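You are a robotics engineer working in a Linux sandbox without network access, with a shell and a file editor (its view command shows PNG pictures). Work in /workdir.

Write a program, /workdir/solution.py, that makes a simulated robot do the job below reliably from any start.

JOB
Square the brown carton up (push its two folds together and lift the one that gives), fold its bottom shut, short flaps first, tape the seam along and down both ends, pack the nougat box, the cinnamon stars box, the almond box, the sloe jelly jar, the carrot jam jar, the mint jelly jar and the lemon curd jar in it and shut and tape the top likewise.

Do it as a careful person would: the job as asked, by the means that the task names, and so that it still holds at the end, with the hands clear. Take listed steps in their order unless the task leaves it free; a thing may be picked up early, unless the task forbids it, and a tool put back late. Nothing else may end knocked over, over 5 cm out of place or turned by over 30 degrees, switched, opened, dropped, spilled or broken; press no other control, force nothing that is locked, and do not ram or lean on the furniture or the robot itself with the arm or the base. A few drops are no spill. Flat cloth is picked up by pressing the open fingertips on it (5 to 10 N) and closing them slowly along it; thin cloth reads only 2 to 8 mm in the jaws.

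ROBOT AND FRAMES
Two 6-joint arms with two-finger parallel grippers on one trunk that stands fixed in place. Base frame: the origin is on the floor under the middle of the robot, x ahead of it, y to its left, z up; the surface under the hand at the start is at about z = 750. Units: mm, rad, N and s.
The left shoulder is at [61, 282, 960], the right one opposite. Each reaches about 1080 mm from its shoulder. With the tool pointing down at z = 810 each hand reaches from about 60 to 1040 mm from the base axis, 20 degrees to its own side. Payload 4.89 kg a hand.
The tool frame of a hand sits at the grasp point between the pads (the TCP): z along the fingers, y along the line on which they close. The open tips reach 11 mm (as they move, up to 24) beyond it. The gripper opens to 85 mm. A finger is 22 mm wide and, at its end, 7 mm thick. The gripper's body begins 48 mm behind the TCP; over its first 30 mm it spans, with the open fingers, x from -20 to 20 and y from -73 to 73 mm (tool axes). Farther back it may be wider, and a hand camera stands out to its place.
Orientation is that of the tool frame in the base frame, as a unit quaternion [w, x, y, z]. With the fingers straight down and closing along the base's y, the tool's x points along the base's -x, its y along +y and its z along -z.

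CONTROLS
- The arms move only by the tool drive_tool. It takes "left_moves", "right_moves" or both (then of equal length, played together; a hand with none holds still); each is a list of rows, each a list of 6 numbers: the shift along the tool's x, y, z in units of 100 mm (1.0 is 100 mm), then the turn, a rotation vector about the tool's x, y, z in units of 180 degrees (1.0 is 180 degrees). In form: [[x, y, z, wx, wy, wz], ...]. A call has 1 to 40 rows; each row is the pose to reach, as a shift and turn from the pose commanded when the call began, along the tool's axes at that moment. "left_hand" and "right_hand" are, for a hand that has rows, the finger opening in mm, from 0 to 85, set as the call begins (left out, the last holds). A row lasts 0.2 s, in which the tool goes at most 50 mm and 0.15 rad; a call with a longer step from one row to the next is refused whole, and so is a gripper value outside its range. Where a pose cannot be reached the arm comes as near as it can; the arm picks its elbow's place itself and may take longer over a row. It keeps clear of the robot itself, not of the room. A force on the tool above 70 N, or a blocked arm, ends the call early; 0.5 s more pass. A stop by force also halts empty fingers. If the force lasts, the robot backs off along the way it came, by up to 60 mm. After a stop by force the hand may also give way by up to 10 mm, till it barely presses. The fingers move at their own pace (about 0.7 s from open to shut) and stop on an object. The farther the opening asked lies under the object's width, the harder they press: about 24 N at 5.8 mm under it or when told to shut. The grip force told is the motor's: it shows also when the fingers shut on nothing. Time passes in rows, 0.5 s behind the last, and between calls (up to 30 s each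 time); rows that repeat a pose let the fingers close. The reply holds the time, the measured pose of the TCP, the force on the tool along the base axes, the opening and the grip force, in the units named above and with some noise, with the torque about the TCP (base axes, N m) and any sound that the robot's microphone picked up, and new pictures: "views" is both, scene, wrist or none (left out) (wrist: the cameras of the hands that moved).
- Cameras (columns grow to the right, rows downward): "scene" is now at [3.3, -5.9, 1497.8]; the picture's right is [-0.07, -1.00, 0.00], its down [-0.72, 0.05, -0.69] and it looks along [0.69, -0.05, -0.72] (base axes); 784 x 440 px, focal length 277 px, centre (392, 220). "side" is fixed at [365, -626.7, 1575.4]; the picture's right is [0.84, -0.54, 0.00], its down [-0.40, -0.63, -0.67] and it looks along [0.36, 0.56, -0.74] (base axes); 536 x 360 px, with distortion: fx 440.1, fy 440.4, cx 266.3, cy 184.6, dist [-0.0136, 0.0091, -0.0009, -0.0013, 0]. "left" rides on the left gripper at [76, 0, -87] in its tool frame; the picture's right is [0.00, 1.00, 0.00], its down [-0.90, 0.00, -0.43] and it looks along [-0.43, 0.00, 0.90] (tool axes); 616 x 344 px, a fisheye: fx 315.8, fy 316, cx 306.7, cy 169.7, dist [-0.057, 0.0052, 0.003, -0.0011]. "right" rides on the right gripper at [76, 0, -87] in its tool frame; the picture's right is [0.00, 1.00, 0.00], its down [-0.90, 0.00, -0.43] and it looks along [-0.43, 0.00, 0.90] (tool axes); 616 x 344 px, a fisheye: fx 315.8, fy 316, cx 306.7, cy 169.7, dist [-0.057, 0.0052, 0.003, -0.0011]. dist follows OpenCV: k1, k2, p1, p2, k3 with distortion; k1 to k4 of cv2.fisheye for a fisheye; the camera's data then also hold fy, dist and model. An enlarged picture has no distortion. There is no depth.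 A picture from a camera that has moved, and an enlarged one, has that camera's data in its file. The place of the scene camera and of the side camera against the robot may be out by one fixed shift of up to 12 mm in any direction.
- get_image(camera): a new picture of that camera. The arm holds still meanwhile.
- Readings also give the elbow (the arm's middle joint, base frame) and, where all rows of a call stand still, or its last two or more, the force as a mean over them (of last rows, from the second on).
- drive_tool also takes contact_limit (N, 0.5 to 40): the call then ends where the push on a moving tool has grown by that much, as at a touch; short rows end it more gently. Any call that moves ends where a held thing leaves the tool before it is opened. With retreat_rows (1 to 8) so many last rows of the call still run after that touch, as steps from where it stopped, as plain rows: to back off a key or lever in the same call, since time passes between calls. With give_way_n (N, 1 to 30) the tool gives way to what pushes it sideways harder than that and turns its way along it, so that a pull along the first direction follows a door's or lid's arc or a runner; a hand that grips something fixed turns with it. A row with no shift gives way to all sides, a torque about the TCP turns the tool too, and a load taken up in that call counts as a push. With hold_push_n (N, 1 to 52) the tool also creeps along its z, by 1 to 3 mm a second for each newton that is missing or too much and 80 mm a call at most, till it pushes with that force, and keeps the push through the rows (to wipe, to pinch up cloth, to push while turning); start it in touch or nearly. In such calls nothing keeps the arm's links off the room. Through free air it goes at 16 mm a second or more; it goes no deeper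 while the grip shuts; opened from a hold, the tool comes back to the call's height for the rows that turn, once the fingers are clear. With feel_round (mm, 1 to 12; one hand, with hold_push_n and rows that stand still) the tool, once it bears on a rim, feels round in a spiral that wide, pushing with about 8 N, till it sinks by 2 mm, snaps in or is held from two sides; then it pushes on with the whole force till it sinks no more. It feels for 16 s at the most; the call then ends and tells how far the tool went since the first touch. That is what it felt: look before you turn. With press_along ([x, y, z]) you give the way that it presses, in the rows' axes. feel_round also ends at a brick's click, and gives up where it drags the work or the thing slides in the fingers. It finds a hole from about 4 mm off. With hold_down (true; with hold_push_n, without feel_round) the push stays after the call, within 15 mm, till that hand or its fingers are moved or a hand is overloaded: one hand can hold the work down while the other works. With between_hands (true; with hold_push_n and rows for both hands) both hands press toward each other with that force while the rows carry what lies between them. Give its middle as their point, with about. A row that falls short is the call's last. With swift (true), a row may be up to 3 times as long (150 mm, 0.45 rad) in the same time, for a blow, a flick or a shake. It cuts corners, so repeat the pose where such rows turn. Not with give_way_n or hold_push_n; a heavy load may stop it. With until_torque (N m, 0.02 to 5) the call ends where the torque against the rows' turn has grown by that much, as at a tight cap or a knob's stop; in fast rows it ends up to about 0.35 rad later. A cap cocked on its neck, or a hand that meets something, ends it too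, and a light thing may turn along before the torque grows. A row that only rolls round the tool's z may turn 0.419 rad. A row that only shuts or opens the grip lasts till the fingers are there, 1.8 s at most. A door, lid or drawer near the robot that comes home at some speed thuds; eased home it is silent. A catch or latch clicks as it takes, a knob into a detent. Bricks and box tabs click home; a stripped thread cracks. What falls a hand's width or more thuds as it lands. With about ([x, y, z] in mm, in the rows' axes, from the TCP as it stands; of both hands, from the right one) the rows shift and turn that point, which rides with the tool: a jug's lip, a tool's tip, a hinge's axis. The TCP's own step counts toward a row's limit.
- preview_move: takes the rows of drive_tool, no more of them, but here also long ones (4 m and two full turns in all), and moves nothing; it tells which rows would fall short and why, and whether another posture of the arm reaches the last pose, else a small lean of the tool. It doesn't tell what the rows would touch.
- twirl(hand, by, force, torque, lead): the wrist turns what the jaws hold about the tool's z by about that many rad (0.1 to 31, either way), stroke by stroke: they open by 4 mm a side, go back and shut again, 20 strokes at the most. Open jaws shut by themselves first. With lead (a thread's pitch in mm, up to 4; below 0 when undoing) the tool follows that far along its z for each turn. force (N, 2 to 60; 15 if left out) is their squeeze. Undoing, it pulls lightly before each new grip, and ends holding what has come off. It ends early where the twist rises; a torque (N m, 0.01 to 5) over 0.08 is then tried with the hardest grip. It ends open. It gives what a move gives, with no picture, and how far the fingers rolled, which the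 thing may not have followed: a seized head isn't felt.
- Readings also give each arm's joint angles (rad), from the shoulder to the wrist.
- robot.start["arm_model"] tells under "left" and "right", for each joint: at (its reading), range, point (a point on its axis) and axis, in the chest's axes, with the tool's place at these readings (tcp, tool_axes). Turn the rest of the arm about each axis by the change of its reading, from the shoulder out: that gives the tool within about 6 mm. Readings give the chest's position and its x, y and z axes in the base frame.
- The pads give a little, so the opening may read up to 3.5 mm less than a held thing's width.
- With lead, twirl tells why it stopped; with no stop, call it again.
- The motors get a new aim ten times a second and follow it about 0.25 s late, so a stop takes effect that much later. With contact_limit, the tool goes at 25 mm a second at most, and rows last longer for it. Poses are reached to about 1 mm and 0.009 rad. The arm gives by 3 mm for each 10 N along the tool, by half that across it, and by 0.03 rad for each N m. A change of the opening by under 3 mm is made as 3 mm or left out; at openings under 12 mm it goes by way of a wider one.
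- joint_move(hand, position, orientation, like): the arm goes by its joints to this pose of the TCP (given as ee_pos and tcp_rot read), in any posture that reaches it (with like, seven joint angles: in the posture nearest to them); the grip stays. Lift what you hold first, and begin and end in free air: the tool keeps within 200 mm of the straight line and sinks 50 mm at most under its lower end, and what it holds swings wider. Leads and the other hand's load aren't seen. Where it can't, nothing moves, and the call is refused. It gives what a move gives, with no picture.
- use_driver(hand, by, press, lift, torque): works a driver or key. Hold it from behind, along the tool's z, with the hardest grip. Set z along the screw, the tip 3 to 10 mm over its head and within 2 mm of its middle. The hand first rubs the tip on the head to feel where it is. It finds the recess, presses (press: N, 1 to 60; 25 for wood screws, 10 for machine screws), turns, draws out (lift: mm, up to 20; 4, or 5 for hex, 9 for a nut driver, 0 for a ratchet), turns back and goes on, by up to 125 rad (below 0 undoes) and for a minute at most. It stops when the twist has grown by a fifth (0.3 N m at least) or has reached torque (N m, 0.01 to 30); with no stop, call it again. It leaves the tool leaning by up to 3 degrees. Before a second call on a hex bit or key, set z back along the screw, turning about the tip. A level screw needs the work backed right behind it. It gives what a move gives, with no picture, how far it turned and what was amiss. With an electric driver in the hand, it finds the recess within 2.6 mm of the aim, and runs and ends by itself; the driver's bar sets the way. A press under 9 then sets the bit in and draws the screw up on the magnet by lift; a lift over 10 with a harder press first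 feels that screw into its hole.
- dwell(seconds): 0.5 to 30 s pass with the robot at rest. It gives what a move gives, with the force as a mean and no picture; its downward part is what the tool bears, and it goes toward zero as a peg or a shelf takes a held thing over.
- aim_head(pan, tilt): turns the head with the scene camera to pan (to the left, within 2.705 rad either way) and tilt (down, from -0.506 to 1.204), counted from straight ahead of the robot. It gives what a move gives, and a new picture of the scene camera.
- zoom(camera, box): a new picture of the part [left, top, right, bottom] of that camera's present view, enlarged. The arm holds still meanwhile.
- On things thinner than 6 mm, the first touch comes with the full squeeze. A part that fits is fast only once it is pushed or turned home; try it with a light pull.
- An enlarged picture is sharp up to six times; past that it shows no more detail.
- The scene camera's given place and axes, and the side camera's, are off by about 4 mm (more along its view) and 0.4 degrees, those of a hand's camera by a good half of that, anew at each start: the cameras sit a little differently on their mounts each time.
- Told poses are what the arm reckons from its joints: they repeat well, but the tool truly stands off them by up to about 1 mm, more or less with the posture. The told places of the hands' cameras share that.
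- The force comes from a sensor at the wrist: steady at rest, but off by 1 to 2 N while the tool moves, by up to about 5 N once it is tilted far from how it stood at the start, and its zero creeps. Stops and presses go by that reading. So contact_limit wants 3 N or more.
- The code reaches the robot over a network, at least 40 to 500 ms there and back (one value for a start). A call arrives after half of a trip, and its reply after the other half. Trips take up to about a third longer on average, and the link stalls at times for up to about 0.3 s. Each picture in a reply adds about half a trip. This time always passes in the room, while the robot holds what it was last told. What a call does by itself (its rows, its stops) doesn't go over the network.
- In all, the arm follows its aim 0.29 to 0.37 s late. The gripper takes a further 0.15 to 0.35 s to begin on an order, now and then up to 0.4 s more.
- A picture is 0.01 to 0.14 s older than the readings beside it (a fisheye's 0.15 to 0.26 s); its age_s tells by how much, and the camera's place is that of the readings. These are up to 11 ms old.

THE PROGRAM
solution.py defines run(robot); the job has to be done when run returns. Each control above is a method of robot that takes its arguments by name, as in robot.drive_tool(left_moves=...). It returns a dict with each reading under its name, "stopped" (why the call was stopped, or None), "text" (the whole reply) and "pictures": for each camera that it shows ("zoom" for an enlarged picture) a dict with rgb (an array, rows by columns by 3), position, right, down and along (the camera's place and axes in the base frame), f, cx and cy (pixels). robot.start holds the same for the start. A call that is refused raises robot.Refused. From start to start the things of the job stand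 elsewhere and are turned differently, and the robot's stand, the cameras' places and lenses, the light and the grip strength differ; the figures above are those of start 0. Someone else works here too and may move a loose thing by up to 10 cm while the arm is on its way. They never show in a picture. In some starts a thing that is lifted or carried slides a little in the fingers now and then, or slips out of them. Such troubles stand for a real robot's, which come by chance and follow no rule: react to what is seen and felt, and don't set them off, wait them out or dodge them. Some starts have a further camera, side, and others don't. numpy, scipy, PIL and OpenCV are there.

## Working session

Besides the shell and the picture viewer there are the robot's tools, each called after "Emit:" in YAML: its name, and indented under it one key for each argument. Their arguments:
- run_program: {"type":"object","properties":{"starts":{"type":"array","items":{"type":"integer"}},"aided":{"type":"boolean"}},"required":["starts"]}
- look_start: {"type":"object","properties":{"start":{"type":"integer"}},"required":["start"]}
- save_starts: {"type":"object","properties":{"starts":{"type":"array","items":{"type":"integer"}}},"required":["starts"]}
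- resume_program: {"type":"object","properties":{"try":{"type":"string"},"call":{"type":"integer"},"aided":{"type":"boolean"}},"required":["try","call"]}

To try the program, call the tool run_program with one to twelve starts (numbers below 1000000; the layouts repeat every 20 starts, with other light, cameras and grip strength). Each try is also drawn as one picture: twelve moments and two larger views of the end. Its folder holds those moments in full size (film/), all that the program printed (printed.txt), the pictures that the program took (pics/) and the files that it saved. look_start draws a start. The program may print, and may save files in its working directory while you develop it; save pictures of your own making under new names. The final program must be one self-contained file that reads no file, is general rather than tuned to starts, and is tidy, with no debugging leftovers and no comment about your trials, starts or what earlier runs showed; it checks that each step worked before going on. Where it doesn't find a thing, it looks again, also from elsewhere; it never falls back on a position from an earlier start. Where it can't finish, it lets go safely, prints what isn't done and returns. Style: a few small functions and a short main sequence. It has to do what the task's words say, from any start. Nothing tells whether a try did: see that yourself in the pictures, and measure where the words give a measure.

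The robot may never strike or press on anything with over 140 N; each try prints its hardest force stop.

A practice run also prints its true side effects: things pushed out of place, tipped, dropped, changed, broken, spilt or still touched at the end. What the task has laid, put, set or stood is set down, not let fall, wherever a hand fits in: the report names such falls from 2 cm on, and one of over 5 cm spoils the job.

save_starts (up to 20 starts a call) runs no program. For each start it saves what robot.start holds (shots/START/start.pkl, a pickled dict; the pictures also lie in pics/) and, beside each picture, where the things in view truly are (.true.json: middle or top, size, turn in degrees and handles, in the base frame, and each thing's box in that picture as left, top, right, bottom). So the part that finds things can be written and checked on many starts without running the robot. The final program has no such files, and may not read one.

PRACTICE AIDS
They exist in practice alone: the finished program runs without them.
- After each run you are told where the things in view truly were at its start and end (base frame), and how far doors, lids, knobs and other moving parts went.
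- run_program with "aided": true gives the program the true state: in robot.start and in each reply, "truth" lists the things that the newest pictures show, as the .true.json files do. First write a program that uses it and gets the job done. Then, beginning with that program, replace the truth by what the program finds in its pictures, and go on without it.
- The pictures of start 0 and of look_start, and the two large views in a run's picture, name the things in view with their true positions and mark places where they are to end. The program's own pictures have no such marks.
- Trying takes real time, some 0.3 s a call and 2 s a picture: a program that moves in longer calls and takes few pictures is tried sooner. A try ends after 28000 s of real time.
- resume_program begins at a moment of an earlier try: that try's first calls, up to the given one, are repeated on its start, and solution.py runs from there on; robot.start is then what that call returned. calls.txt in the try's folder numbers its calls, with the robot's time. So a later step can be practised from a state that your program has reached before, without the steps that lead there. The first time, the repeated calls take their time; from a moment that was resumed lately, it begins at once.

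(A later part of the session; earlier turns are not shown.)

View /workdir/v/a.png

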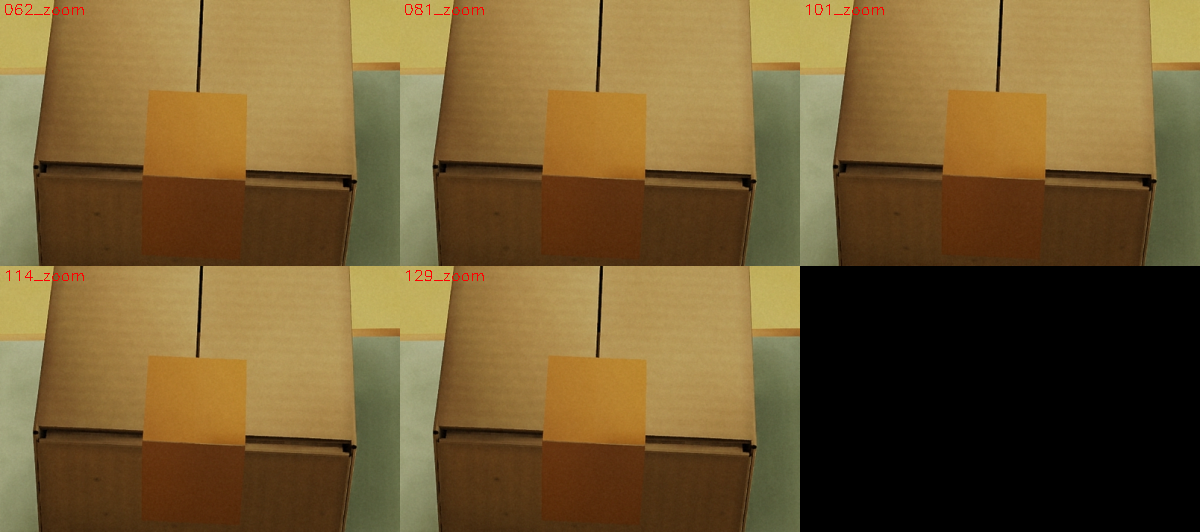

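```bash
cd /workdir && ls && ls n && cat n/lib.py n/dbg.py n/open.py
```

```text
__pycache__
clr.py
dev
fake.py
gaps.py
geo.py
mk.sh
mont.py
n
off.py
packopt.py
pics
pr.py
runs
shots
solution.py
start0
t1.py
t2.py
v
dbg.py
lib.py
open.py
pack.py
pv.py
shut.py
x1.py
x2.py
x3.py
xf.py
import re

import cv2
import numpy as np
from scipy.spatial.transform import Rotation

HANDS = ('left', 'right')
SIDE = {'left': 1, 'right': -1}


class Failed(Exception):
    """A step did not work."""


# ---------------------------------------------------------------- poses (4 x 4, mm and degrees)

def shift(x=0.0, y=0.0, z=0.0):
    pose = np.eye(4)
    pose[:3, 3] = x, y, z
    return pose


def turn(axis, degrees):
    pose = np.eye(4)
    pose[:3, :3] = Rotation.from_euler(axis, degrees, degrees=True).as_matrix()
    return pose


def sin(degrees):
    return np.sin(np.radians(degrees))


def cos(degrees):
    return np.cos(np.radians(degrees))


def rotvec(a, b):
    return Rotation.from_matrix(a[:3, :3].T @ b[:3, :3]).as_rotvec()


def blend(a, b, part):
    pose = a.copy()
    pose[:3, 3] += part * (b - a)[:3, 3]
    pose[:3, :3] = a[:3, :3] @ Rotation.from_rotvec(part * rotvec(a, b)).as_matrix()
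    return pose


def tip(opening=0):
    """From the fingertips back to the TCP."""
    return shift(z=13 * (opening / 85) ** 2 - 24)


DOWN = turn('y', 180)
inv = np.linalg.inv


# ---------------------------------------------------------------- the two arms

class Arms:
    def __init__(self, robot):
        self.robot = robot
        self.reply = robot.start
        self.aim = {hand: self.pose(hand) for hand in HANDS}
        self.carrying = None
        self.heard = ''

    def pose(self, hand):
        pose = shift(*self.reply[hand + '_ee_pos'])
        pose[:3, :3] = Rotation.from_quat(np.roll(self.reply[hand + '_tcp_rot'], -1)).as_matrix()
        return pose

    def force(self, hand):
        return np.array(self.reply[hand + '_ft_force'])

    def width(self, hand):
        return self.reply[hand + '_gripper_width']

    def sync(self, *hands):
        for hand in hands:
            self.aim[hand] = self.pose(hand)

    def move(self, left=None, right=None, grip=None, step=48, **options):
        """Take the hands through their poses side by side; true if a touch ended the move."""
        goals = {hand: list(np.reshape(poses, (-1, 4, 4)))
                 for hand, poses in zip(HANDS, (left, right)) if poses is not None}
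        rows = {hand: [self.aim[hand]] for hand in goals}
        for k in range(max(map(len, goals.values()))):
            legs = {hand: (rows[hand][-1], poses[min(k, len(poses) - 1)]) for hand, poses in goals.items()}
            count = int(max(max(np.linalg.norm((b - a)[:3, 3]) / step, np.linalg.norm(rotvec(a, b)) / 0.145)
                            for a, b in legs.values())) + 1
            for hand, (a, b) in legs.items():
                rows[hand] += [blend(a, b, (i + 1) / count) for i in range(count)]
        options.update({hand + '_hand': float(opening) for hand, opening in (grip or {}).items()})
        return any(self.drive({hand: poses[first:first + 40] for hand, poses in rows.items()}, options)
                   for first in range(1, len(rows[hand]), 40))

    def drive(self, rows, options):
        moves = {hand + '_moves': [[*map(float, (inv(self.aim[hand]) @ pose)[:3, 3] / 100),
                                    *map(float, rotvec(self.aim[hand], pose) / np.pi)] for pose in poses]
                 for hand, poses in rows.items()}
        self.reply = self.robot.drive_tool(**moves, **options)
        self.heard += ' '.join(re.findall('heard: .*', self.reply['text']))
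        stopped = self.reply['stopped'] or ('a pose was out of reach' if 'out of reach' in self.reply['text'] else '')
        if not stopped or 'as much as was asked' in stopped:
            for hand, poses in rows.items():
                self.aim[hand] = poses[-1].copy()
                if stopped:
                    self.aim[hand][:3, 3] = self.reply[hand + '_ee_pos']
            return bool(stopped)
        self.sync(*rows)
        parted = re.search(r'row (\d+) \((\w+) hand\): the held thing left', stopped)
        if parted and parted[2] != self.carrying:      # fingertips that only pressed on something came off it
            return self.move(**{hand: poses[int(parted[1]) - 1:] for hand, poses in rows.items()}, **options)
        raise Failed(stopped)

    def moved(self, hand, x=0.0, y=0.0, z=0.0):
        return shift(x, y, z) @ self.aim[hand]

    def press_down(self, hand, newtons):
        """Go down till the hand bears on the work with about that force."""
        for _ in range(3):
            missing = newtons - self.force(hand)[2]
            if abs(missing) < 0.2 * newtons:
                return
            self.move(**{hand: [self.moved(hand, z=-np.clip(0.35 * missing, -5, 5))] * 2})

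import time, json
T0 = time.time()
KN = {}; CAMS = {}
def V(*a): return np.array(a, float)
def truth(r): return {t['name']: t for t in (r['truth']['things'] if isinstance(r['truth'], dict) else r['truth'])}
def show(b, tag=''):
    l = b.reply
    odd = [x[:150] for x in l['text'].split('\n') if not any(x.startswith(k) for k in ('left_', 'right_', 'time', 'chest', 'head', 'left joints', 'right joints'))]
    print(tag, 't=%.1f w=%.0f' % (l['time'], time.time() - T0), *[f"{h[0].upper()} {l[h+'_ee_pos']} F{l[h+'_ft_force']} w{l[h+'_gripper_width']} |" for h in HANDS], odd or '')
def st(b, tag='', cam='scene'):
    show(b, tag)
    if 'FAKE' in globals(): return
    T = truth(b.robot.get_image(camera=cam)); KN.update(T); s = ''
    for n, t in T.items():
        if n.startswith('brown carton'):
            m = ''.join(w[0] for w in n.split()[2:]) if 'wall' in n or 'flap' in n else n[6:]
            if 'back' in n: m = 'K' + m[1:]
            if 'now' in t: s += f" {m}={t['now']:.0f}" if abs(t['now']) > 1.5 else ''
            else: s += f" {m}{[int(x) for x in t.get('centre', t.get('top'))]} y{t['yaw']:.0f} t{t.get('tilt', '')}"
        elif 'tape' in n: s += f" {n}{[int(x) for x in t['centre']]} y{t.get('yaw')} t{t.get('tilt')}"
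    print('    ', s)
def project(c, P):
    P = np.atleast_2d(np.array(P, float)) - np.array(c['position'])
    x, y, z = P @ np.array(c['right']), P @ np.array(c['down']), P @ np.array(c['along'])
    if c.get('model') == 'fisheye':
        r = np.hypot(x, y) + 1e-9; t = np.arctan2(r, z); k = c['dist']
        s = t * (1 + k[0] * t**2 + k[1] * t**4 + k[2] * t**6 + k[3] * t**8) / r
        u, v = x * s, y * s
    else: u, v = x / z, y / z
    return np.c_[c['cx'] + c['f'] * u, c['cy'] + c.get('fy', c['f']) * v]
def snap(b, cam, P, half=170):
    c = CAMS.get(cam) or b.robot.start['pictures'].get(cam) or b.robot.get_image(camera=cam)['pictures'][cam]; CAMS[cam] = c
    H, W = c['rgb'].shape[:2]
    u, v = project(c, P[:3])[0]; r = half * c['f'] / np.linalg.norm(np.array(P[:3]) - c['position']) * 1.2; rv = r * H / W
    try: b.robot.zoom(camera=cam, box=[int(max(0, u - r)), int(max(0, v - rv)), int(min(W, u + r)), int(min(H, v + rv))])
    except Exception as e: print('zoom failed', e)
def offset(robot): return V(*truth(robot.start)['brown carton inside']['top']) - V(613, 137, 838)
def standing(b, guess, z):
    if 'FAKE' in globals(): return shift(guess[0, 3], guess[1, 3], z)
    t = KN['brown carton']; a = t['yaw']; psi = (a + 90) % 180 - 90
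    c = (V(*t['centre']) + V(*KN['brown carton back wall']['centre'])) / 2
    print('standing', c, psi)
    return shift(c[0], c[1], z) @ turn('z', psi)
def looking(eye, at):
    "tool pose whose camera is at eye and looks at at"
    a = V(*at) - eye; a /= np.linalg.norm(a); d = V(0, 0, -1); d -= a * (a @ d); d /= np.linalg.norm(d)
    P = shift(*eye); P[:3, :3] = np.array([np.cross(d, a), d, a]).T
    return P @ turn('z', -90) @ turn('y', 25.5) @ shift(-76, 0, 87)
# ---------------------------------------------------------------- squaring up

def square_up(arms, flat):
    """Push the two folds together and lift the right one. flat: the right fold's middle on the board."""
    def left_crease(angle):
        return 145 * cos(min(angle, 55))

    def lifter(angle, squeeze, crease):
        lean = np.interp(angle, [8, 25, 50, 90, 115], [0, 15, 25, 38, 45])
        y = crease - 145 * cos(angle) - 2 * sin(angle) + squeeze
        z = 4 + 145 * sin(angle) + (2 if angle > 60 else 0)
        return flat @ shift(-20, y, z) @ turn('x', -lean) @ turn('z', 90) @ DOWN @ shift(11, 0, -14)

    def stop(angle, squeeze):
        lean = np.interp(angle, [55, 90], [0, 25])
        z = 22 * sin(lean) - 2
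        y = left_crease(angle) + 210 + (4 * sin(angle) if angle < 70 else (4 - z * cos(angle)) / sin(angle))
        return flat @ shift(-20, y - squeeze, 4 + z) @ turn('x', -lean) @ turn('z', -90) @ DOWN @ shift(11, 0, -24)

    def at_fold(squeeze):
        return flat @ shift(-20, squeeze - 11, 26) @ turn('z', 90) @ DOWN

    heights = (130, 55, 25, 8, 2, 0)
    arms.move([shift(z=z) @ stop(2, -4) for z in heights] + [stop(2, s) for s in (0, 4, 8, 11, 11)],
              [shift(z=z) @ at_fold(-4) for z in heights] + [at_fold(s) for s in (0, 4, 8, 11, 11)],
              grip={'left': 0, 'right': 0})
    show(arms, 'pressed')
    angles = [3.7, 4.3, 5, 6, 7, 8, 10, 12, 14, 17, 21, 25, 30, *np.linspace(36, 92, 11), 92]
    squeezes = np.interp(angles, [0, 6, 14, 30], [11, 10, 5, 0])
    arms.move([stop(a, s) for a, s in zip(angles, squeezes)],
              [lifter(a, s, left_crease(a)) for a, s in zip(angles, squeezes)])
    arms.move(right=[lifter(a, -2 * i, left_crease(92)) for i, a in enumerate(range(85, 30, -7))])
    arms.move(arms.moved('left', -20, 30, 90), arms.moved('right', -20, -20, 80))


def stand_up(arms, tube, angle, spot):
    """Take the lying tube by its short bottom flaps, crease it square and stand it bottom up on spot."""
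    def pinch(hand, frame, angle, rise=0):
        side = SIDE[hand]
        along = {'left': 2, 'right': -14}[hand] + rise
        return (frame @ shift(-103, 105 * side) @ turn('x', 90 - angle) @ shift(0, 2 * side, along)
                @ turn('y', -PITCH) @ DOWN)

    def both(steps):
        return [[pinch(hand, frame, angle) for frame, angle in steps] for hand in HANDS]

    def approach(hand, start):
        return [start] + [pinch(hand, tube @ shift(-back), angle, rise) for back, rise in
                          ((42, 25), (40, 10), (40, 10), (26, 6), (12, 2), (0, 0))]

    left, right = (pinch(hand, tube, angle) for hand in HANDS)
    arms.move(approach('left', shift(left[0, 3] - 60, left[1, 3] + 70, 930) @ turn('z', -45) @ turn('y', -30) @ DOWN),
              approach('right', shift(right[0, 3] - 55, right[1, 3] - 50, 930) @ turn('y', -25) @ turn('z', 45) @ DOWN),
              grip={'left': 44, 'right': 44})
    arms.move([left] * 3, [right] * 3, grip={'left': 0, 'right': 0})
    show(arms, 'pinched')
    place = shift(spot[0, 3] - 30, spot[1, 3], 883)
    above = shift(z=28) @ place
    steps = [(blend(tube, above, min(1, k / 8)) @ turn('y', 7.5 * max(0, k - 2)), angle + (90 - angle) * k / 14)
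             for k in range(1, 15)]
    steps += [(above @ turn('z', (90 - a) / 2) @ turn('y', 90), a) for a in [OVER] * 7 + [90]]
    steps += [(shift(z=z) @ place @ turn('y', 90), 90) for z in (18, 12)]
    arms.move(*both(steps))
    arms.move(*both([(shift(z=z) @ place @ turn('y', 90), 90) for z in (8, 4, 0, -3)]), contact_limit=4)
    st(arms, 'down')
    arms.move(right=[arms.aim['right']] * 2, grip={'right': 44})
    held = inv(place) @ arms.aim['left']
    swing = [blend(place, shift(*spot[:2, 3], 883), min(1, k / 6)) @ turn('z', 90 * k / 11) @ held for k in range(1, 12)]
    clear = arms.moved('right', -20, -40, 90)
    wait = shift(spot[0, 3] + 60, spot[1, 3] - 190, 1070) @ turn('x', 20) @ turn('z', 90) @ DOWN
    arms.move([arms.aim['left']] + swing, [clear] + [blend(clear, wait, k / 11) for k in range(1, 12)])
    arms.move([arms.aim['left']] * 2, grip={'left': 50})
    arms.move([arms.moved('left', 0, 20, 60), arms.moved('left', -20, 110, 80)])


OVER, PITCH = 135, 45
```

```bash
cd /workdir && cat n/shut.py n/pack.py n/x1.py n/x2.py
```

```text
# ---------------------------------------------------------------- folding and taping
# top: the middle of the face to be shut, x along the seam and away from the robot.

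def on_flap(angle, radius, gap):
    """Inward and upward from a hinge to a point beside a flap that is folded by angle."""
    return radius * sin(angle) - gap * cos(angle), radius * cos(angle) + gap * sin(angle)


def fold_short_flaps(arms, top):
    """Fold both short flaps; the open right hand ends holding the two down."""
    def far(angle, radius, gap=0):
        inward, up = on_flap(angle, radius, 2 + gap)
        across = np.interp(angle, [30, 70], [0, -33])
        return top @ shift(64.5 - inward, across, up - 4.5) @ turn('x', 8) @ turn('z', 90) @ DOWN @ tip(85)

    def near(angle, radius, gap=0):
        inward, up = on_flap(angle, radius, 2 + gap + 11 * abs(cos(angle + 35)))
        return top @ shift(inward - 107, 5, up - 6) @ turn('y', -35) @ DOWN @ tip()

    angles = (0, 15, 30, 45, 58, 70, 82, 92, 99, 99)
    arms.move([near(0, 110, 20), near(0, 75, 20), near(0, 50, 20), near(0, 48, 8)]
              + [near(min(98, 1.12 * a), 48) for a in angles],
              [far(0, 110, 22), far(0, 80, 22), far(0, 58, 22), far(0, 58, 8)]
              + [far(a, np.interp(a, [45, 90], [58, 64])) for a in angles], grip={'left': 0, 'right': 85})


def fold_long_flaps(arms, top):
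    """Crease the long flaps one after the other; let go, they keep the short ones down."""
    def edge(hand, out, up):
        side = SIDE[hand]
        return top @ shift(0, out * side, up) @ turn('x', -45 * side) @ turn('z', -90 * side) @ DOWN @ tip()

    arc = ((145, 95), (138, 50), (120, 48), (103, 58), (87, 67), (73, 72), (63, 70), (53, 64), (44, 56), (37, 45), (32, 32), (29, 19), (28, 10))
    lifted = top @ shift(-95, 5, 98) @ turn('y', -35) @ DOWN @ tip()
    arms.move([lifted] + [edge('left', *p) for p in arc + ((28, 5), (28, 0), (28, 0))])
    arms.press_down('left', 20)
    arms.move(right=[arms.moved('right', z=50), arms.moved('right', z=105)])
    arms.move(right=[edge('right', *p) for p in arc + ((28, 5), (28, 5))], grip={'right': 0})
    arms.move(*([edge(hand, *p) for p in ((45, 30), (70, 55), (110, 110))] for hand in HANDS))


def hold_seam(arms, top):
    """The left hand's two fingertips press both long flaps down near the robot's end."""
    def at(up):
        return top @ shift(-60, 0, up + 7) @ turn('y', -40) @ DOWN @ tip(56)

    arms.move([at(z) for z in (85, 45, 32, 22, 12, 4, -2, -4, -4)], grip={'left': 56})
    arms.press_down('left', 20)


def hold_behind(arms, top):
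    """The left hand gets out of the gun's way and holds the carton down behind it."""
    def at(up):
        return top @ shift(80, 16, up + 7) @ turn('x', -45) @ turn('z', -90) @ DOWN @ tip()

    arms.move([top @ shift(-25, 10, 35) @ inv(top) @ arms.aim['left'],
               top @ shift(-55, 105, 45) @ turn('z', -45) @ turn('y', -42) @ DOWN @ tip(),
               top @ shift(-10, 55, 32) @ inv(top) @ at(0)], grip={'left': 70})
    arms.move([at(z) for z in (18, 10, 4, 0, -4, -5, -5)], grip={'left': 0})
    arms.press_down('left', 22)


GUN_GRASP = shift(-194, 33.3, 1) @ turn('y', -45) @ DOWN


def take_gun(arms, gun):
    """gun: the roller's middle, x away from the handle."""
    grasp = gun @ GUN_GRASP
    arms.move(right=[shift(-20, 0, 190) @ grasp, grasp @ shift(z=-70)], grip={'right': 50})
    arms.move(right=[grasp @ shift(z=-back) for back in (45, 22, 8, 0)])
    arms.move(right=[grasp] * 3, grip={'right': 0})
    arms.move(right=shift(0, -40, 180) @ grasp, step=40)


def put_gun_back(arms, gun):
    grasp = gun @ GUN_GRASP
    arms.move([arms.moved('left', z=12), arms.moved('left', 0, 110, 120)], [arms.aim['right'], arms.moved('right', 0, -90, 90)])
    arms.move(right=[shift(0, -40, 180) @ grasp] + [shift(z=z) @ grasp for z in (60, 25, 10, 3, 0)])
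    arms.move(right=[grasp] * 2, grip={'right': 50})
    arms.move(right=[grasp @ shift(z=-40), shift(-40, 0, 170) @ grasp])


def bear_on(arms, pose, normal, depth, give):
    """Press the roller on a face. pose(depth) aims that far behind it; the depth that is right comes back."""
    free = arms.force('right') @ normal
    for _ in range(4):
        arms.move(right=[pose(depth)] * 2, step=8)
        missing = 6.5 - (arms.force('right') @ normal - free)
        show(arms, ' bear %.1f %.1f' % (depth, 6.5 - missing))
        depth += give * missing
        if abs(missing) < 2:
            return depth
    raise Failed('the roller found no hold on the carton')


def tape(arms, top):
    """Roll the tape up the far wall, along the seam and down the near wall, and cut it there."""
    def roller(along, up, lean):
        return top @ shift(along, 0, up) @ turn('y', lean) @ turn('x', 90) @ GUN_GRASP

    def roll(*points):
        arms.move(right=[roller(*point) for point in points])

    ahead, upward = top[:3, 0], top[:3, 2]
    arms.move(right=[shift(y=-90) @ roller(130, 60, 60), roller(140, 10, 85)] + [roller(132, -48, LEAN)] * 2)
    far = 121 - bear_on(arms, lambda depth: roller(121 - depth, -48, LEAN), ahead, 11, 1.5)
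    roll(*((far, up, LEAN) for up in (-37, -26, -15, -5)))
    show(arms, 'wall')
    roll((far + 3, 2, 92), (far + 8, 10, 86), (far + 5, 16, 79), (far - 3, 17, 71), *[(far - 12, 17, 62)] * 2)
    up = 12 - bear_on(arms, lambda depth: roller(far - 12, 12 - depth, 62), upward, 5, 0.8)
    roll(*((along, up, 62) for along in (88, 74, 58, 42, 28)))
    show(arms, 'top')
    hold_behind(arms, top)
    edge = far - 220
    roll(*zip(np.linspace(16, edge + 14, 8), np.linspace(up, up - 3.5, 8), np.linspace(60, 35, 8)),
         *((edge + a, up + b, 35) for a, b in ((5, -3.5), (-1, -3), (-6, 1), (-12, 4), (-17, 1), (-19, -6), (-18, -14), (-18, -14))))
    show(arms, 'round')
    near = edge - 12 + bear_on(arms, lambda depth: roller(edge - 12 + depth, -6, 35), -ahead, 8, 0.9)
    roll(*((near, -down, 35) for down in (14, 24, 34, 43, 50)), *((near + 1, -50, lean) for lean in (40, 45, 49, 52, 52)))
    show(arms, 'cut')
    roll((near - 12, -50, 52), (near - 30, -40, 52))


LEAN = 96
# ---------------------------------------------------------------- turning over and packing

def turn_over(arms, carton, spot):
    """Both hands take the carton by its long walls and turn it over, a quarter at a time, onto spot."""
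    def hands(frame, lean, gap):
        return [frame @ turn('y', lean) @ shift(y=SIDE[hand] * (76.5 + gap)) @ turn('x', -35 * SIDE[hand])
                @ turn('z', -90 * SIDE[hand]) @ DOWN @ tip(45) @ shift(11) for hand in HANDS]

    def move(*steps, **options):
        arms.move(*zip(*(hands(*step) for step in steps)), **options)

    move((carton @ shift(-30, 0, 260), -20, 90), (carton @ shift(z=125), -60, 40), grip={'left': 45, 'right': 45})
    for start, below, beside in ((carton, 111, 109), (spot, 109, 60)):
        at = start @ shift(z=below)
        move((at, -60, 20), (at, -60, 10), (at, -60, 10))
        free = arms.force('left')[1] - arms.force('right')[1]
        gap = -2
        for _ in range(4):
            move((at, -60, gap), (at, -60, gap), step=5)
            missing = 11 - (arms.force('left')[1] - arms.force('right')[1] - free) / 2
            show(arms, ' squeeze %.1f %.1f' % (gap, 11 - missing))
            gap -= 0.22 * missing
            if abs(missing) < 5:
                break
        else:
            raise Failed('the hands found no hold on the carton')
        move((shift(z=10) @ at, -60, gap),
             *((blend(start, spot, a / 90) @ shift(z=below * cos(a) + beside * sin(a) + 14), a - 60, gap)
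               for a in np.linspace(7.5, 90, 12)), (spot @ shift(z=beside + 8), 30, gap))
        st(arms, 'turned')
        move(*((spot @ shift(z=beside + z), 30, gap) for z in (4, 1, 0, 0)))
        show(arms, 'set')
        move((spot @ shift(z=beside), 30, 6), (spot @ shift(z=beside + 5), 30, 20))
    move((spot @ shift(z=130), 25, 35), (spot @ shift(z=230), 0, 50))


def spread_long_flaps(arms, top):
    """Bend both long flaps outward, out of the hands' way."""
    def at(hand, out, up):
        side = SIDE[hand]
        return top @ shift(0, out * side, up) @ turn('x', -10 * side) @ turn('z', -90 * side) @ DOWN @ tip() @ shift(-11)

    arc = [(74.5 + 52 * sin(a) - 2 * cos(a), 52 * cos(a) + 2 * sin(a) - 2) for a in (0, 15, 30, 45, 58, 70, 80, 80)]
    path = [(100, 125), (58, 105), (56, 75), (58, 52), *arc, (112, 40), (100, 70), (110, 130)]
    arms.move(*([at(hand, *point) for point in path] for hand in HANDS), grip={'left': 0, 'right': 0})


THINGS = ('nougat box', 'cinnamon stars box', 'almond box',
          'sloe jelly jar', 'carrot jam jar', 'mint jelly jar', 'lemon curd jar')
# Places in the carton: x, y and the ways (yaw, tilt) in which the hand fits in there.
PLACES = ((0, 46, ((90, -12), (-90, 18))), (0, -46, ((-90, -12), (90, 18))), (0, 0, ((90, 0), (90, 12), (-90, 0), (-90, 12))),
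          (68, -32, ((-35, -26),)), (68, 32, ((35, -26),)), (-68, -32, ((35, 26),)), (-68, 32, ((-35, 26),)))


def yaw_of(pose):
    return np.degrees(np.arctan2(pose[1, 0], pose[0, 0]))


def room(pose, opening, blocks):
    """How far the hand stays from the nearest block, each given by its top's middle and half its sides."""
    finger = opening / 2 + 10
    corners = ((11, finger, 20), (-11, finger, 20), (14, finger + 18, -30), (-14, finger + 18, -30),
               (14, 73, -80), (-14, 73, -80), (-58, 14, -85), (-58, 14, -126), (89, 17, -81), (101, 17, -106))
    points = pose @ np.array([(x, y * side, z, 1) for x, y, z in corners for side in (1, 0, -1) if side or abs(x) > 14]).T
    return min((np.abs(p[:2].T) - half).clip(p[2:3].T).max(axis=1).min()
               for top, half in blocks for p in [inv(top) @ points])


def stretch(hand, pose):
    """From the shoulder to the first joint of the wrist."""
    wrist = (pose @ [0, 0, -242, 1])[:3] - [61, 282 * SIDE[hand], 960]
    offset = np.cross(pose[:3, 2], np.cross([0, 0, 1], wrist))
    return np.linalg.norm(wrist - 100 * offset / np.linalg.norm(offset))


def choose_grip(hand, name, thing, ways, blocks):
    """The hand's heading at the thing, and its yaw and tilt in the carton."""
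    headings = range(-150, 151, 15) if 'jar' in name else [(yaw_of(thing) + a) % 360 - 180 for a in (90, 270)]

    def merit(heading, yaw, tilt):
        pose = shift(*thing[:3, 3]) @ turn('z', heading) @ turn('y', tilt) @ DOWN
        spare = min(room(pose, 58 if 'jar' in name else 76, blocks), 795 - stretch(hand, shift(z=80) @ pose),
                    2 * (165 - abs(heading)))
        return min(spare, 20) - abs(heading - yaw) / 40 - abs(heading) / 60

    return max(((heading, *way) for heading in headings for way in ways), key=lambda grip: merit(*grip))


def pack_one(arms, name, place, thing, carton, blocks):
    """thing: the middle of its top."""
    x, y, ways = place
    height, width = (64, 42) if 'jar' in name else (60, 62)
    hand = 'left' if thing[1, 3] > carton[1, 3] else 'right'
    heading, yaw, tilt = choose_grip(hand, name, thing, ways, blocks)
    print(name, heading, yaw, tilt)
    grip = shift(z=2) @ turn('y', tilt) @ DOWN
    grasp = shift(*thing[:3, 3]) @ turn('z', heading) @ grip
    goal = carton @ shift(x, y, 8 + height) @ turn('z', yaw) @ grip
    high = shift(min(0, carton[0, 3] + 150 - thing[0, 3]), 0, 190) @ grasp
    arms.move(**{hand: unwound(arms.aim[hand], high) + [shift(z=80) @ grasp]}, grip={hand: width + 15})
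    arms.move(**{hand: [shift(z=z) @ grasp for z in (50, 25, 10, 0)]})
    arms.move(**{hand: [grasp] * 2}, grip={hand: 0})
    show(arms, 'held ' + name)
    over = carton @ shift(-0.3 * x, -0.3 * y) @ inv(carton) @ goal
    arms.move(**{hand: [shift(z=20) @ grasp, shift(z=80) @ grasp, high, *unwound(high, shift(z=185) @ over),
                        shift(z=90) @ goal] + [shift(z=76) @ goal] * 2})
    touched = arms.move(**{hand: shift(z=-2) @ goal}, contact_limit=5)
    show(arms, 'placed %s %.1f' % (touched, arms.pose(hand)[2, 3] - goal[2, 3]))
    arms.move(**{hand: [arms.aim[hand]] * 2}, grip={hand: width + 7})
    arms.move(**{hand: [shift(z=25) @ goal, shift(z=150) @ over]})
    return hand


def unwound(start, end):
    """The way from one downward pose to another on which the wrist does not wind up."""
    a, b = (yaw_of(pose @ DOWN) for pose in (start, end))
    if abs(a - b) < 150:
        return [end]
    return [shift(*(start + end)[:3, 3] / 2) @ turn('z', (a + b) / 2) @ DOWN, end]
def push(arms, top, poses, way, newtons):
    d = top[:3, :3] @ V(*way); d /= np.linalg.norm(d)
    arms.move(right=poses, hold_push_n=newtons, press_along=[float(x) for x in arms.aim['right'][:3, :3].T @ d])
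    e = arms.pose('right')[:3, 3] - arms.aim['right'][:3, 3]
    show(arms, '   crept %s' % e.round(1))
    arms.aim['right'][:3, 3] += d * (e @ d + 0.22 * newtons)
    return shift(*(d * (e @ d + 0.22 * newtons))) @ top

def stroke(arms, top, mode):
    c = top[:3, 3]
    G = lambda u, w, a: roller(top, u, w, a)
    arms.move(right=[shift(0, -90, 0) @ G(130, 60, 60), G(140, 10, 75), G(138, -58, 87), G(138, -58, 87)]); show(arms, 'ready')
    arms.move(right=[G(u, -58, 87) for u in (128, 120, 114, 110, 110, 110)]); st(arms, 'wall')
    arms.move(right=[G(110, w, 87) for w in (-52, -44, -36, -28, -20, -12, -6)]); show(arms, 'wall top'); snap(arms, 'side', c + V(60, 0, 0))
    if mode == 0:
        arms.move(right=[G(*p) for p in ((111, 0, 85), (111, 5, 82), (109, 8.5, 78), (104, 9, 73), (97, 8, 68), (88, 7.5, 64), (78, 7, 62), (66, 7, 62), (54, 7, 62), (44, 7, 62), (44, 7, 62))])
    else:
        arms.move(right=[G(*p) for p in ((111, 0, 87), (111, 5, 87), (109, 9, 87), (104, 10.5, 87))]); show(arms, 'corner')
        t2 = push(arms, top, [G(u, 10.5, 87) for u in (104, 98, 90, 82, 74, 66, 58, 50, 44, 44)], (0, 0, -1), 12)
    st(arms, 'top'); snap(arms, 'side', c + V(30, 0, 0))
    hold_side(arms, top); st(arms, 'side'); snap(arms, 'scene', c)
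    if mode == 0:
        arms.move(right=[G(u, np.interp(a, [35, 62], [2, 7]), a) for u, a in zip(np.linspace(34, -100, 12), np.linspace(60, 35, 12))]); show(arms, 'near edge'); snap(arms, 'side', c)
        arms.move(right=[G(u, w, 35) for u, w in ((-107, 4), (-113, 5), (-118, 5), (-122, 2), (-123, -4), (-122, -10), (-119, -16), (-117, -24), (-116, -34), (-116, -44), (-116, -52), (-116, -58), (-116, -58))])
    else:
        t2 = push(arms, top, [roller(t2, u, 10.5, a) for u, a in zip(np.linspace(34, -100, 12), np.linspace(84, 35, 12))], (0, 0, -1), 10); show(arms, 'near edge'); snap(arms, 'side', c)
        arms.move(right=[G(u, w, 35) for u, w in ((-107, 4), (-113, 5), (-118, 5), (-122, 2), (-123, -4), (-122, -10))]); show(arms, 'round')
        push(arms, top, [G(-121, w, 35) for w in (-12, -14, -18, -24, -34, -44, -52, -58, -58)], (1, 0, 0), 8)
    st(arms, 'tail'); snap(arms, 'side', c)
    arms.move(right=[G(-116 - max(0, a - 46) * .45, -58, a) for a in (41, 47, 53, 59, 65, 65)]); show(arms, 'tilt'); snap(arms, 'side', c)
    arms.move(right=G(-165, -58, 60), step=10); st(arms, 'away'); snap(arms, 'side', c)
    arms.move(arms.moved('left', 0, 120, 120), shift(0, -150, 0) @ G(-110, 90, 70)); st(arms, 'off')
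    snap(arms, 'side', c); snap(arms, 'scene', c)

def run(robot):
    o = offset(robot); o[2] = 0; job(Arms(robot), o)
def job(arms, o):
    O = shift(*o)
    try:
        square_up(arms, O @ shift(655, -113, 762)); st(arms, 'rel')
        a = 36 if 'FAKE' in globals() else KN['brown carton left wall']['now']
        ins = V(613, 79, 0) + o if 'FAKE' in globals() else KN['brown carton inside']['top']
        spot = shift(max(605 + o[0], 530), 45 + o[1], 762)
        stand_up(arms, shift(ins[0] + 42, ins[1] - 72.5 * cos(a), 766 + 72.5 * sin(a)), a, spot); st(arms, 'yawed')
        if 'FAKE' not in globals() and KN['brown carton']['centre'][2] < 870: return
        top = standing(arms, spot, 933)
        fold_short_flaps(arms, top); st(arms, 'shorts')
        top = standing(arms, spot, 933)
        fold_long_flaps(arms, top); st(arms, 'creased')
        top = standing(arms, spot, 933)
        hold_seam(arms, top); st(arms, 'held')
        take_gun(arms, O @ shift(802, -247, 791) @ turn('z', 3)); st(arms, 'gun')
        top = standing(arms, spot, 933)
        if 'FAKE' not in globals() and min(KN['brown carton %s bottom flap' % k]['now'] for k in ('front', 'back')) < 80: return
        stroke(arms, top, int(o[0] > -30))
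        c = top[:3, 3]
        arms.move(looking(c + V(170, 200, 110), c + V(20, 0, -60)), grip={'left': 85}); st(arms, 'far', 'left')
    except Failed as e:
        st(arms, 'FAILED ' + str(e)); snap(arms, 'side', V(600, 0, 880), 250)
def run(robot):
    arms = Arms(robot); KN.update(truth(robot.start)); arms.aim['left'][2, 3] -= 4
    o = V(-6, -35, 0) if arms.aim['left'][0, 3] > 510 else V(-50, -50, 0)
    try: rest(arms, o)
    except Failed as e:
        st(arms, 'FAILED ' + str(e)); snap(arms, 'side', V(600, 0, 880), 250)
def where(arms, guess, tag):
    st(arms, tag)
    if 'FAKE' in globals(): return guess
    t = KN['brown carton inside']; return shift(*t['top'][:2], 762) @ turn('z', (t['yaw'] + 90) % 180 - 90)
def rest(arms, o):
    O = shift(*o); spot = shift(max(605 + o[0], 530), 45 + o[1], 762); c = spot[:3, 3] + V(0, 0, 100)
    gun = O @ shift(802, -247, 791) @ turn('z', 3)
    take_gun(arms, gun)
    tape(arms, where(arms, spot, 'gun') @ shift(z=171))
    put_gun_back(arms, gun); snap(arms, 'scene', c); snap(arms, 'side', c)
    turn_over(arms, where(arms, spot, 'taped'), spot)
    carton = where(arms, spot, 'over')
    if 'FAKE' not in globals() and KN['brown carton inside']['top'][2] > 775: raise Failed('not upright')
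    spread_long_flaps(arms, carton @ shift(z=100)); carton = where(arms, spot, 'spread'); snap(arms, 'scene', c)
    park = {h: spot @ shift(0, 260 * SIDE[h], 290) @ turn('z', -45 * SIDE[h]) @ DOWN for h in HANDS}
    arms.move(*park.values())
    def top_of(name):
        t = FAKE.T[name] if 'FAKE' in globals() else KN[name]
        return shift(*t['centre'][:2], 826 if 'jar' in name else 822) @ turn('z', t['yaw'])
    for k, (name, place) in enumerate(zip(THINGS, PLACES)):
        blocks = [(top_of(n), (25, 25) if 'jar' in n else (31, 17)) for n in THINGS[k + 1:]]
        blocks += [(carton @ shift(z=172), (109, 120)), (O @ shift(1000, 20, 1015), (95, 210)), (gun @ shift(-104, 61, 34), (50, 50))]
        hand = pack_one(arms, name, place, top_of(name), carton, blocks)
        if name in ('almond box', 'lemon curd jar'): arms.move(**{hand: park[hand]})
        carton = where(arms, spot, 'packed')
        if name in KN: print('    in carton', (inv(carton) @ [*KN[name]['centre'], 1])[:3].round(), KN[name]['yaw'], KN[name]['tilt'])
    snap(arms, 'scene', c)
    top = carton @ shift(z=100)
    fold_short_flaps(arms, top); top = where(arms, spot, 'shorts') @ shift(z=100)
    fold_long_flaps(arms, top); top = where(arms, spot, 'creased') @ shift(z=100)
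    hold_seam(arms, top); st(arms, 'held')
    t = KN.get('red tape gun')
    if 'FAKE' not in globals(): gun = shift(*t['centre'][:2], 791) @ turn('z', t['yaw']) @ shift(142, -50.5)
    take_gun(arms, gun)
    tape(arms, where(arms, spot, 'gun') @ shift(z=100))
    put_gun_back(arms, gun); st(arms, 'end'); snap(arms, 'scene', c); snap(arms, 'side', c)
```

```bash
cd /workdir && ls runs | tail -12; ls runs/026_start14 runs/026_start14/pics | head -60; tail -5 runs/026_start14/calls.txt | cut -c1-200; tail -8 runs/026_start14/printed.txt | cut -c1-600; cat n/xf.py n/pv.py; cat pr.py
```

```text
018_start4
019_start14
019_start4
020_start14
021_start14
021_start4
022_start14
023_start14
024_start14
025_start14
026_start14
027_start14
runs/026_start14:
calls.txt
film
film.png
pics
printed.txt
solution.py

runs/026_start14/pics:
039_scene.json
039_scene.png
045_scene.json
045_scene.png
070_zoom.json
070_zoom.png
071_side.json
071_side.png
072_zoom.json
072_zoom.png
073_scene.json
073_scene.png
080_scene.json
080_scene.png
087_scene.json
087_scene.png
091_scene.json
091_scene.png
092_scene.json
092_scene.png
093_zoom.json
093_zoom.png
69 152.9 s drive_tool
70 154.9 s drive_tool
71 155.0 s get_image
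72 155.3 s get_image
73 155.5 s zoom
 squeeze -2.0 7.2 t=146.2 w=514 L [589.8, 107.1, 876.3] F[0.9, 5.6, 0.7] w44.8 | R [589.5, -87.1, 876.4] F[-3.1, -4.3, -0.3] w44.8 | 
turned t=149.8 w=541 L [604.5, 106.8, 839.8] F[-0.3, 9.6, -1.0] w44.8 | R [603.9, -87.2, 838.4] F[0.8, -7.4, 2.3] w44.8 | 
      carton[598, -64, 819] y180 t90 Kw=90 fbf=90 Kbf=90 lbf=90 rbf=90
set t=151.7 w=555 L [603.9, 106.6, 832.0] F[-0.6, 8.7, 1.5] w44.8 | R [604.3, -87.4, 831.5] F[0.1, -7.3, 4.3] w44.8 | 
over t=154.9 w=568 L [598.8, 157.3, 1002.1] F[-0.4, -0.5, -0.5] w44.8 | R [598.8, -137.6, 1002.8] F[-0.3, 3.2, 0.9] w44.8 | 
      carton[598, -64, 812] y180 t90 Kw=90 red tape gun[651, -239, 791] y3.0 t0 Kbf=90 fbf=90
FAILED not upright t=154.9 w=570 L [598.8, 157.3, 1002.1] F[-0.4, -0.5, -0.5] w44.8 | R [598.8, -137.6, 1002.8] F[-0.3, 3.2, 0.9] w44.8 | 
      carton[598, -64, 812] y180 t90 Kw=90 red tape gun[651, -239, 791] y3.0 t0 Kbf=90 fbf=90
def run(robot):
    o = offset(robot); o[2] = 0; arms = Arms(robot); global bear_on
    bear_on = lambda arms, pose, n, d, g: (arms.move(right=[pose(d)] * 2, step=8), d)[1]
    cnt = [0]
    def force(h): cnt[0] += 1; return V(0, SIDE[h] * 11 * ((cnt[0] - 1) // 2 % 2), 20)
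    arms.force = force; arms.press_down = lambda *a: 0
    global snap, show; snap = lambda *a: 0
    show = lambda b, tag='': print('%.0f %s' % (b.reply['time'], tag), end='; ')
    hold_seam(arms, shift(max(605 + o[0], 530), 45 + o[1], 933)); rest(arms, o)
class Plan(Arms):
    "records rows instead of driving"
    def __init__(s, robot):
        super().__init__(robot); s.log = []; s.n = 0
    def drive(s, rows, o):
        s.n += 1; m = len(next(iter(rows.values())))
        for i in range(m):
            for h in rows: s.aim[h] = rows[h][i].copy()
            s.log.append((s.n, i, dict(s.aim), i == m - 1))
        return False
    def sync(s, *h): pass
    def press_down(s, *a): pass
    def pose(s, h): return s.aim[h] if hasattr(s, 'aim') else super().pose(h)
def dist(a, b): return np.linalg.norm((a - b)[:3, 3]), np.linalg.norm(rotvec(a, b))
def preview(robot, log, tag):
    home = Arms(robot).aim; keep = []
    for e in log:
        if not keep or max(max(d[0] / 45, d[1] / .3) for d in (dist(keep[-1][2][h], e[2][h]) for h in HANDS)) > (.2 if e[3] else 1): keep.append(e)
    while keep:
        cur = home; L = {h: np.zeros(2) for h in HANDS}; n = 0
        for e in keep[:40]:
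            for h in HANDS: L[h] += dist(cur[h], e[2][h])
            if max(max(v[0] / 3900, v[1] / 12.3) for v in L.values()) > 1: break
            cur = e[2]; n += 1
        part = keep[:n]; keep = keep[n:]
        r = robot.preview_move(**{h + '_moves': [[*map(float, (inv(home[h]) @ e[2][h])[:3, 3] / 100), *map(float, rotvec(home[h], e[2][h]) / np.pi)] for e in part] for h in HANDS})
        t = [x for x in r['text'].split('\n') if not any(x.startswith(k) for k in ('left_', 'right_', 'time', 'chest', 'head', 'left joints', 'right joints'))]
        print(tag, 'calls', part[0][:2], part[-1][:2], t)
        import re
        for k in sorted({int(k) for k in re.findall(r'row (\d+)', ' '.join(t))})[:6]:
            print('     row', k, part[k - 1][:2], *[part[k - 1][2][h][:3, 3].round() for h in HANDS])
def run(robot):
    global FAKE, st, show, snap
    FAKE = 1; st = show = snap = lambda *a, **k: 0
    for o in OFFS:
        p = Plan(robot); job(p, V(*o, 0)); preview(robot, p.log, o)
OFFS = [(-50, -50), (-100, -50), (50, -50), (0, 0), (-100, 100), (-55, -112)]
import sys,re
"compact view of a printed.txt"
for l in open(sys.argv[1]).read().split('\n')[int(sys.argv[2]) if len(sys.argv)>2 else 0:int(sys.argv[3]) if len(sys.argv)>3 else None]:
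    l=re.sub(r'(\d+)\.\d(?=[,\]])',lambda m:m.group(0) if len(m.group(1))<3 else m.group(1),l).replace(', ',',')
    l=re.sub(r' (lw|rw|Kw)=(90|89|91)\b','',l);l=re.sub(r'carton\[[^t]*t\d* ','',l);l=re.sub(r' w=\d+','',l)
    print(l.replace('carton inside','in').replace('red tape gun','gun')[:230])
```

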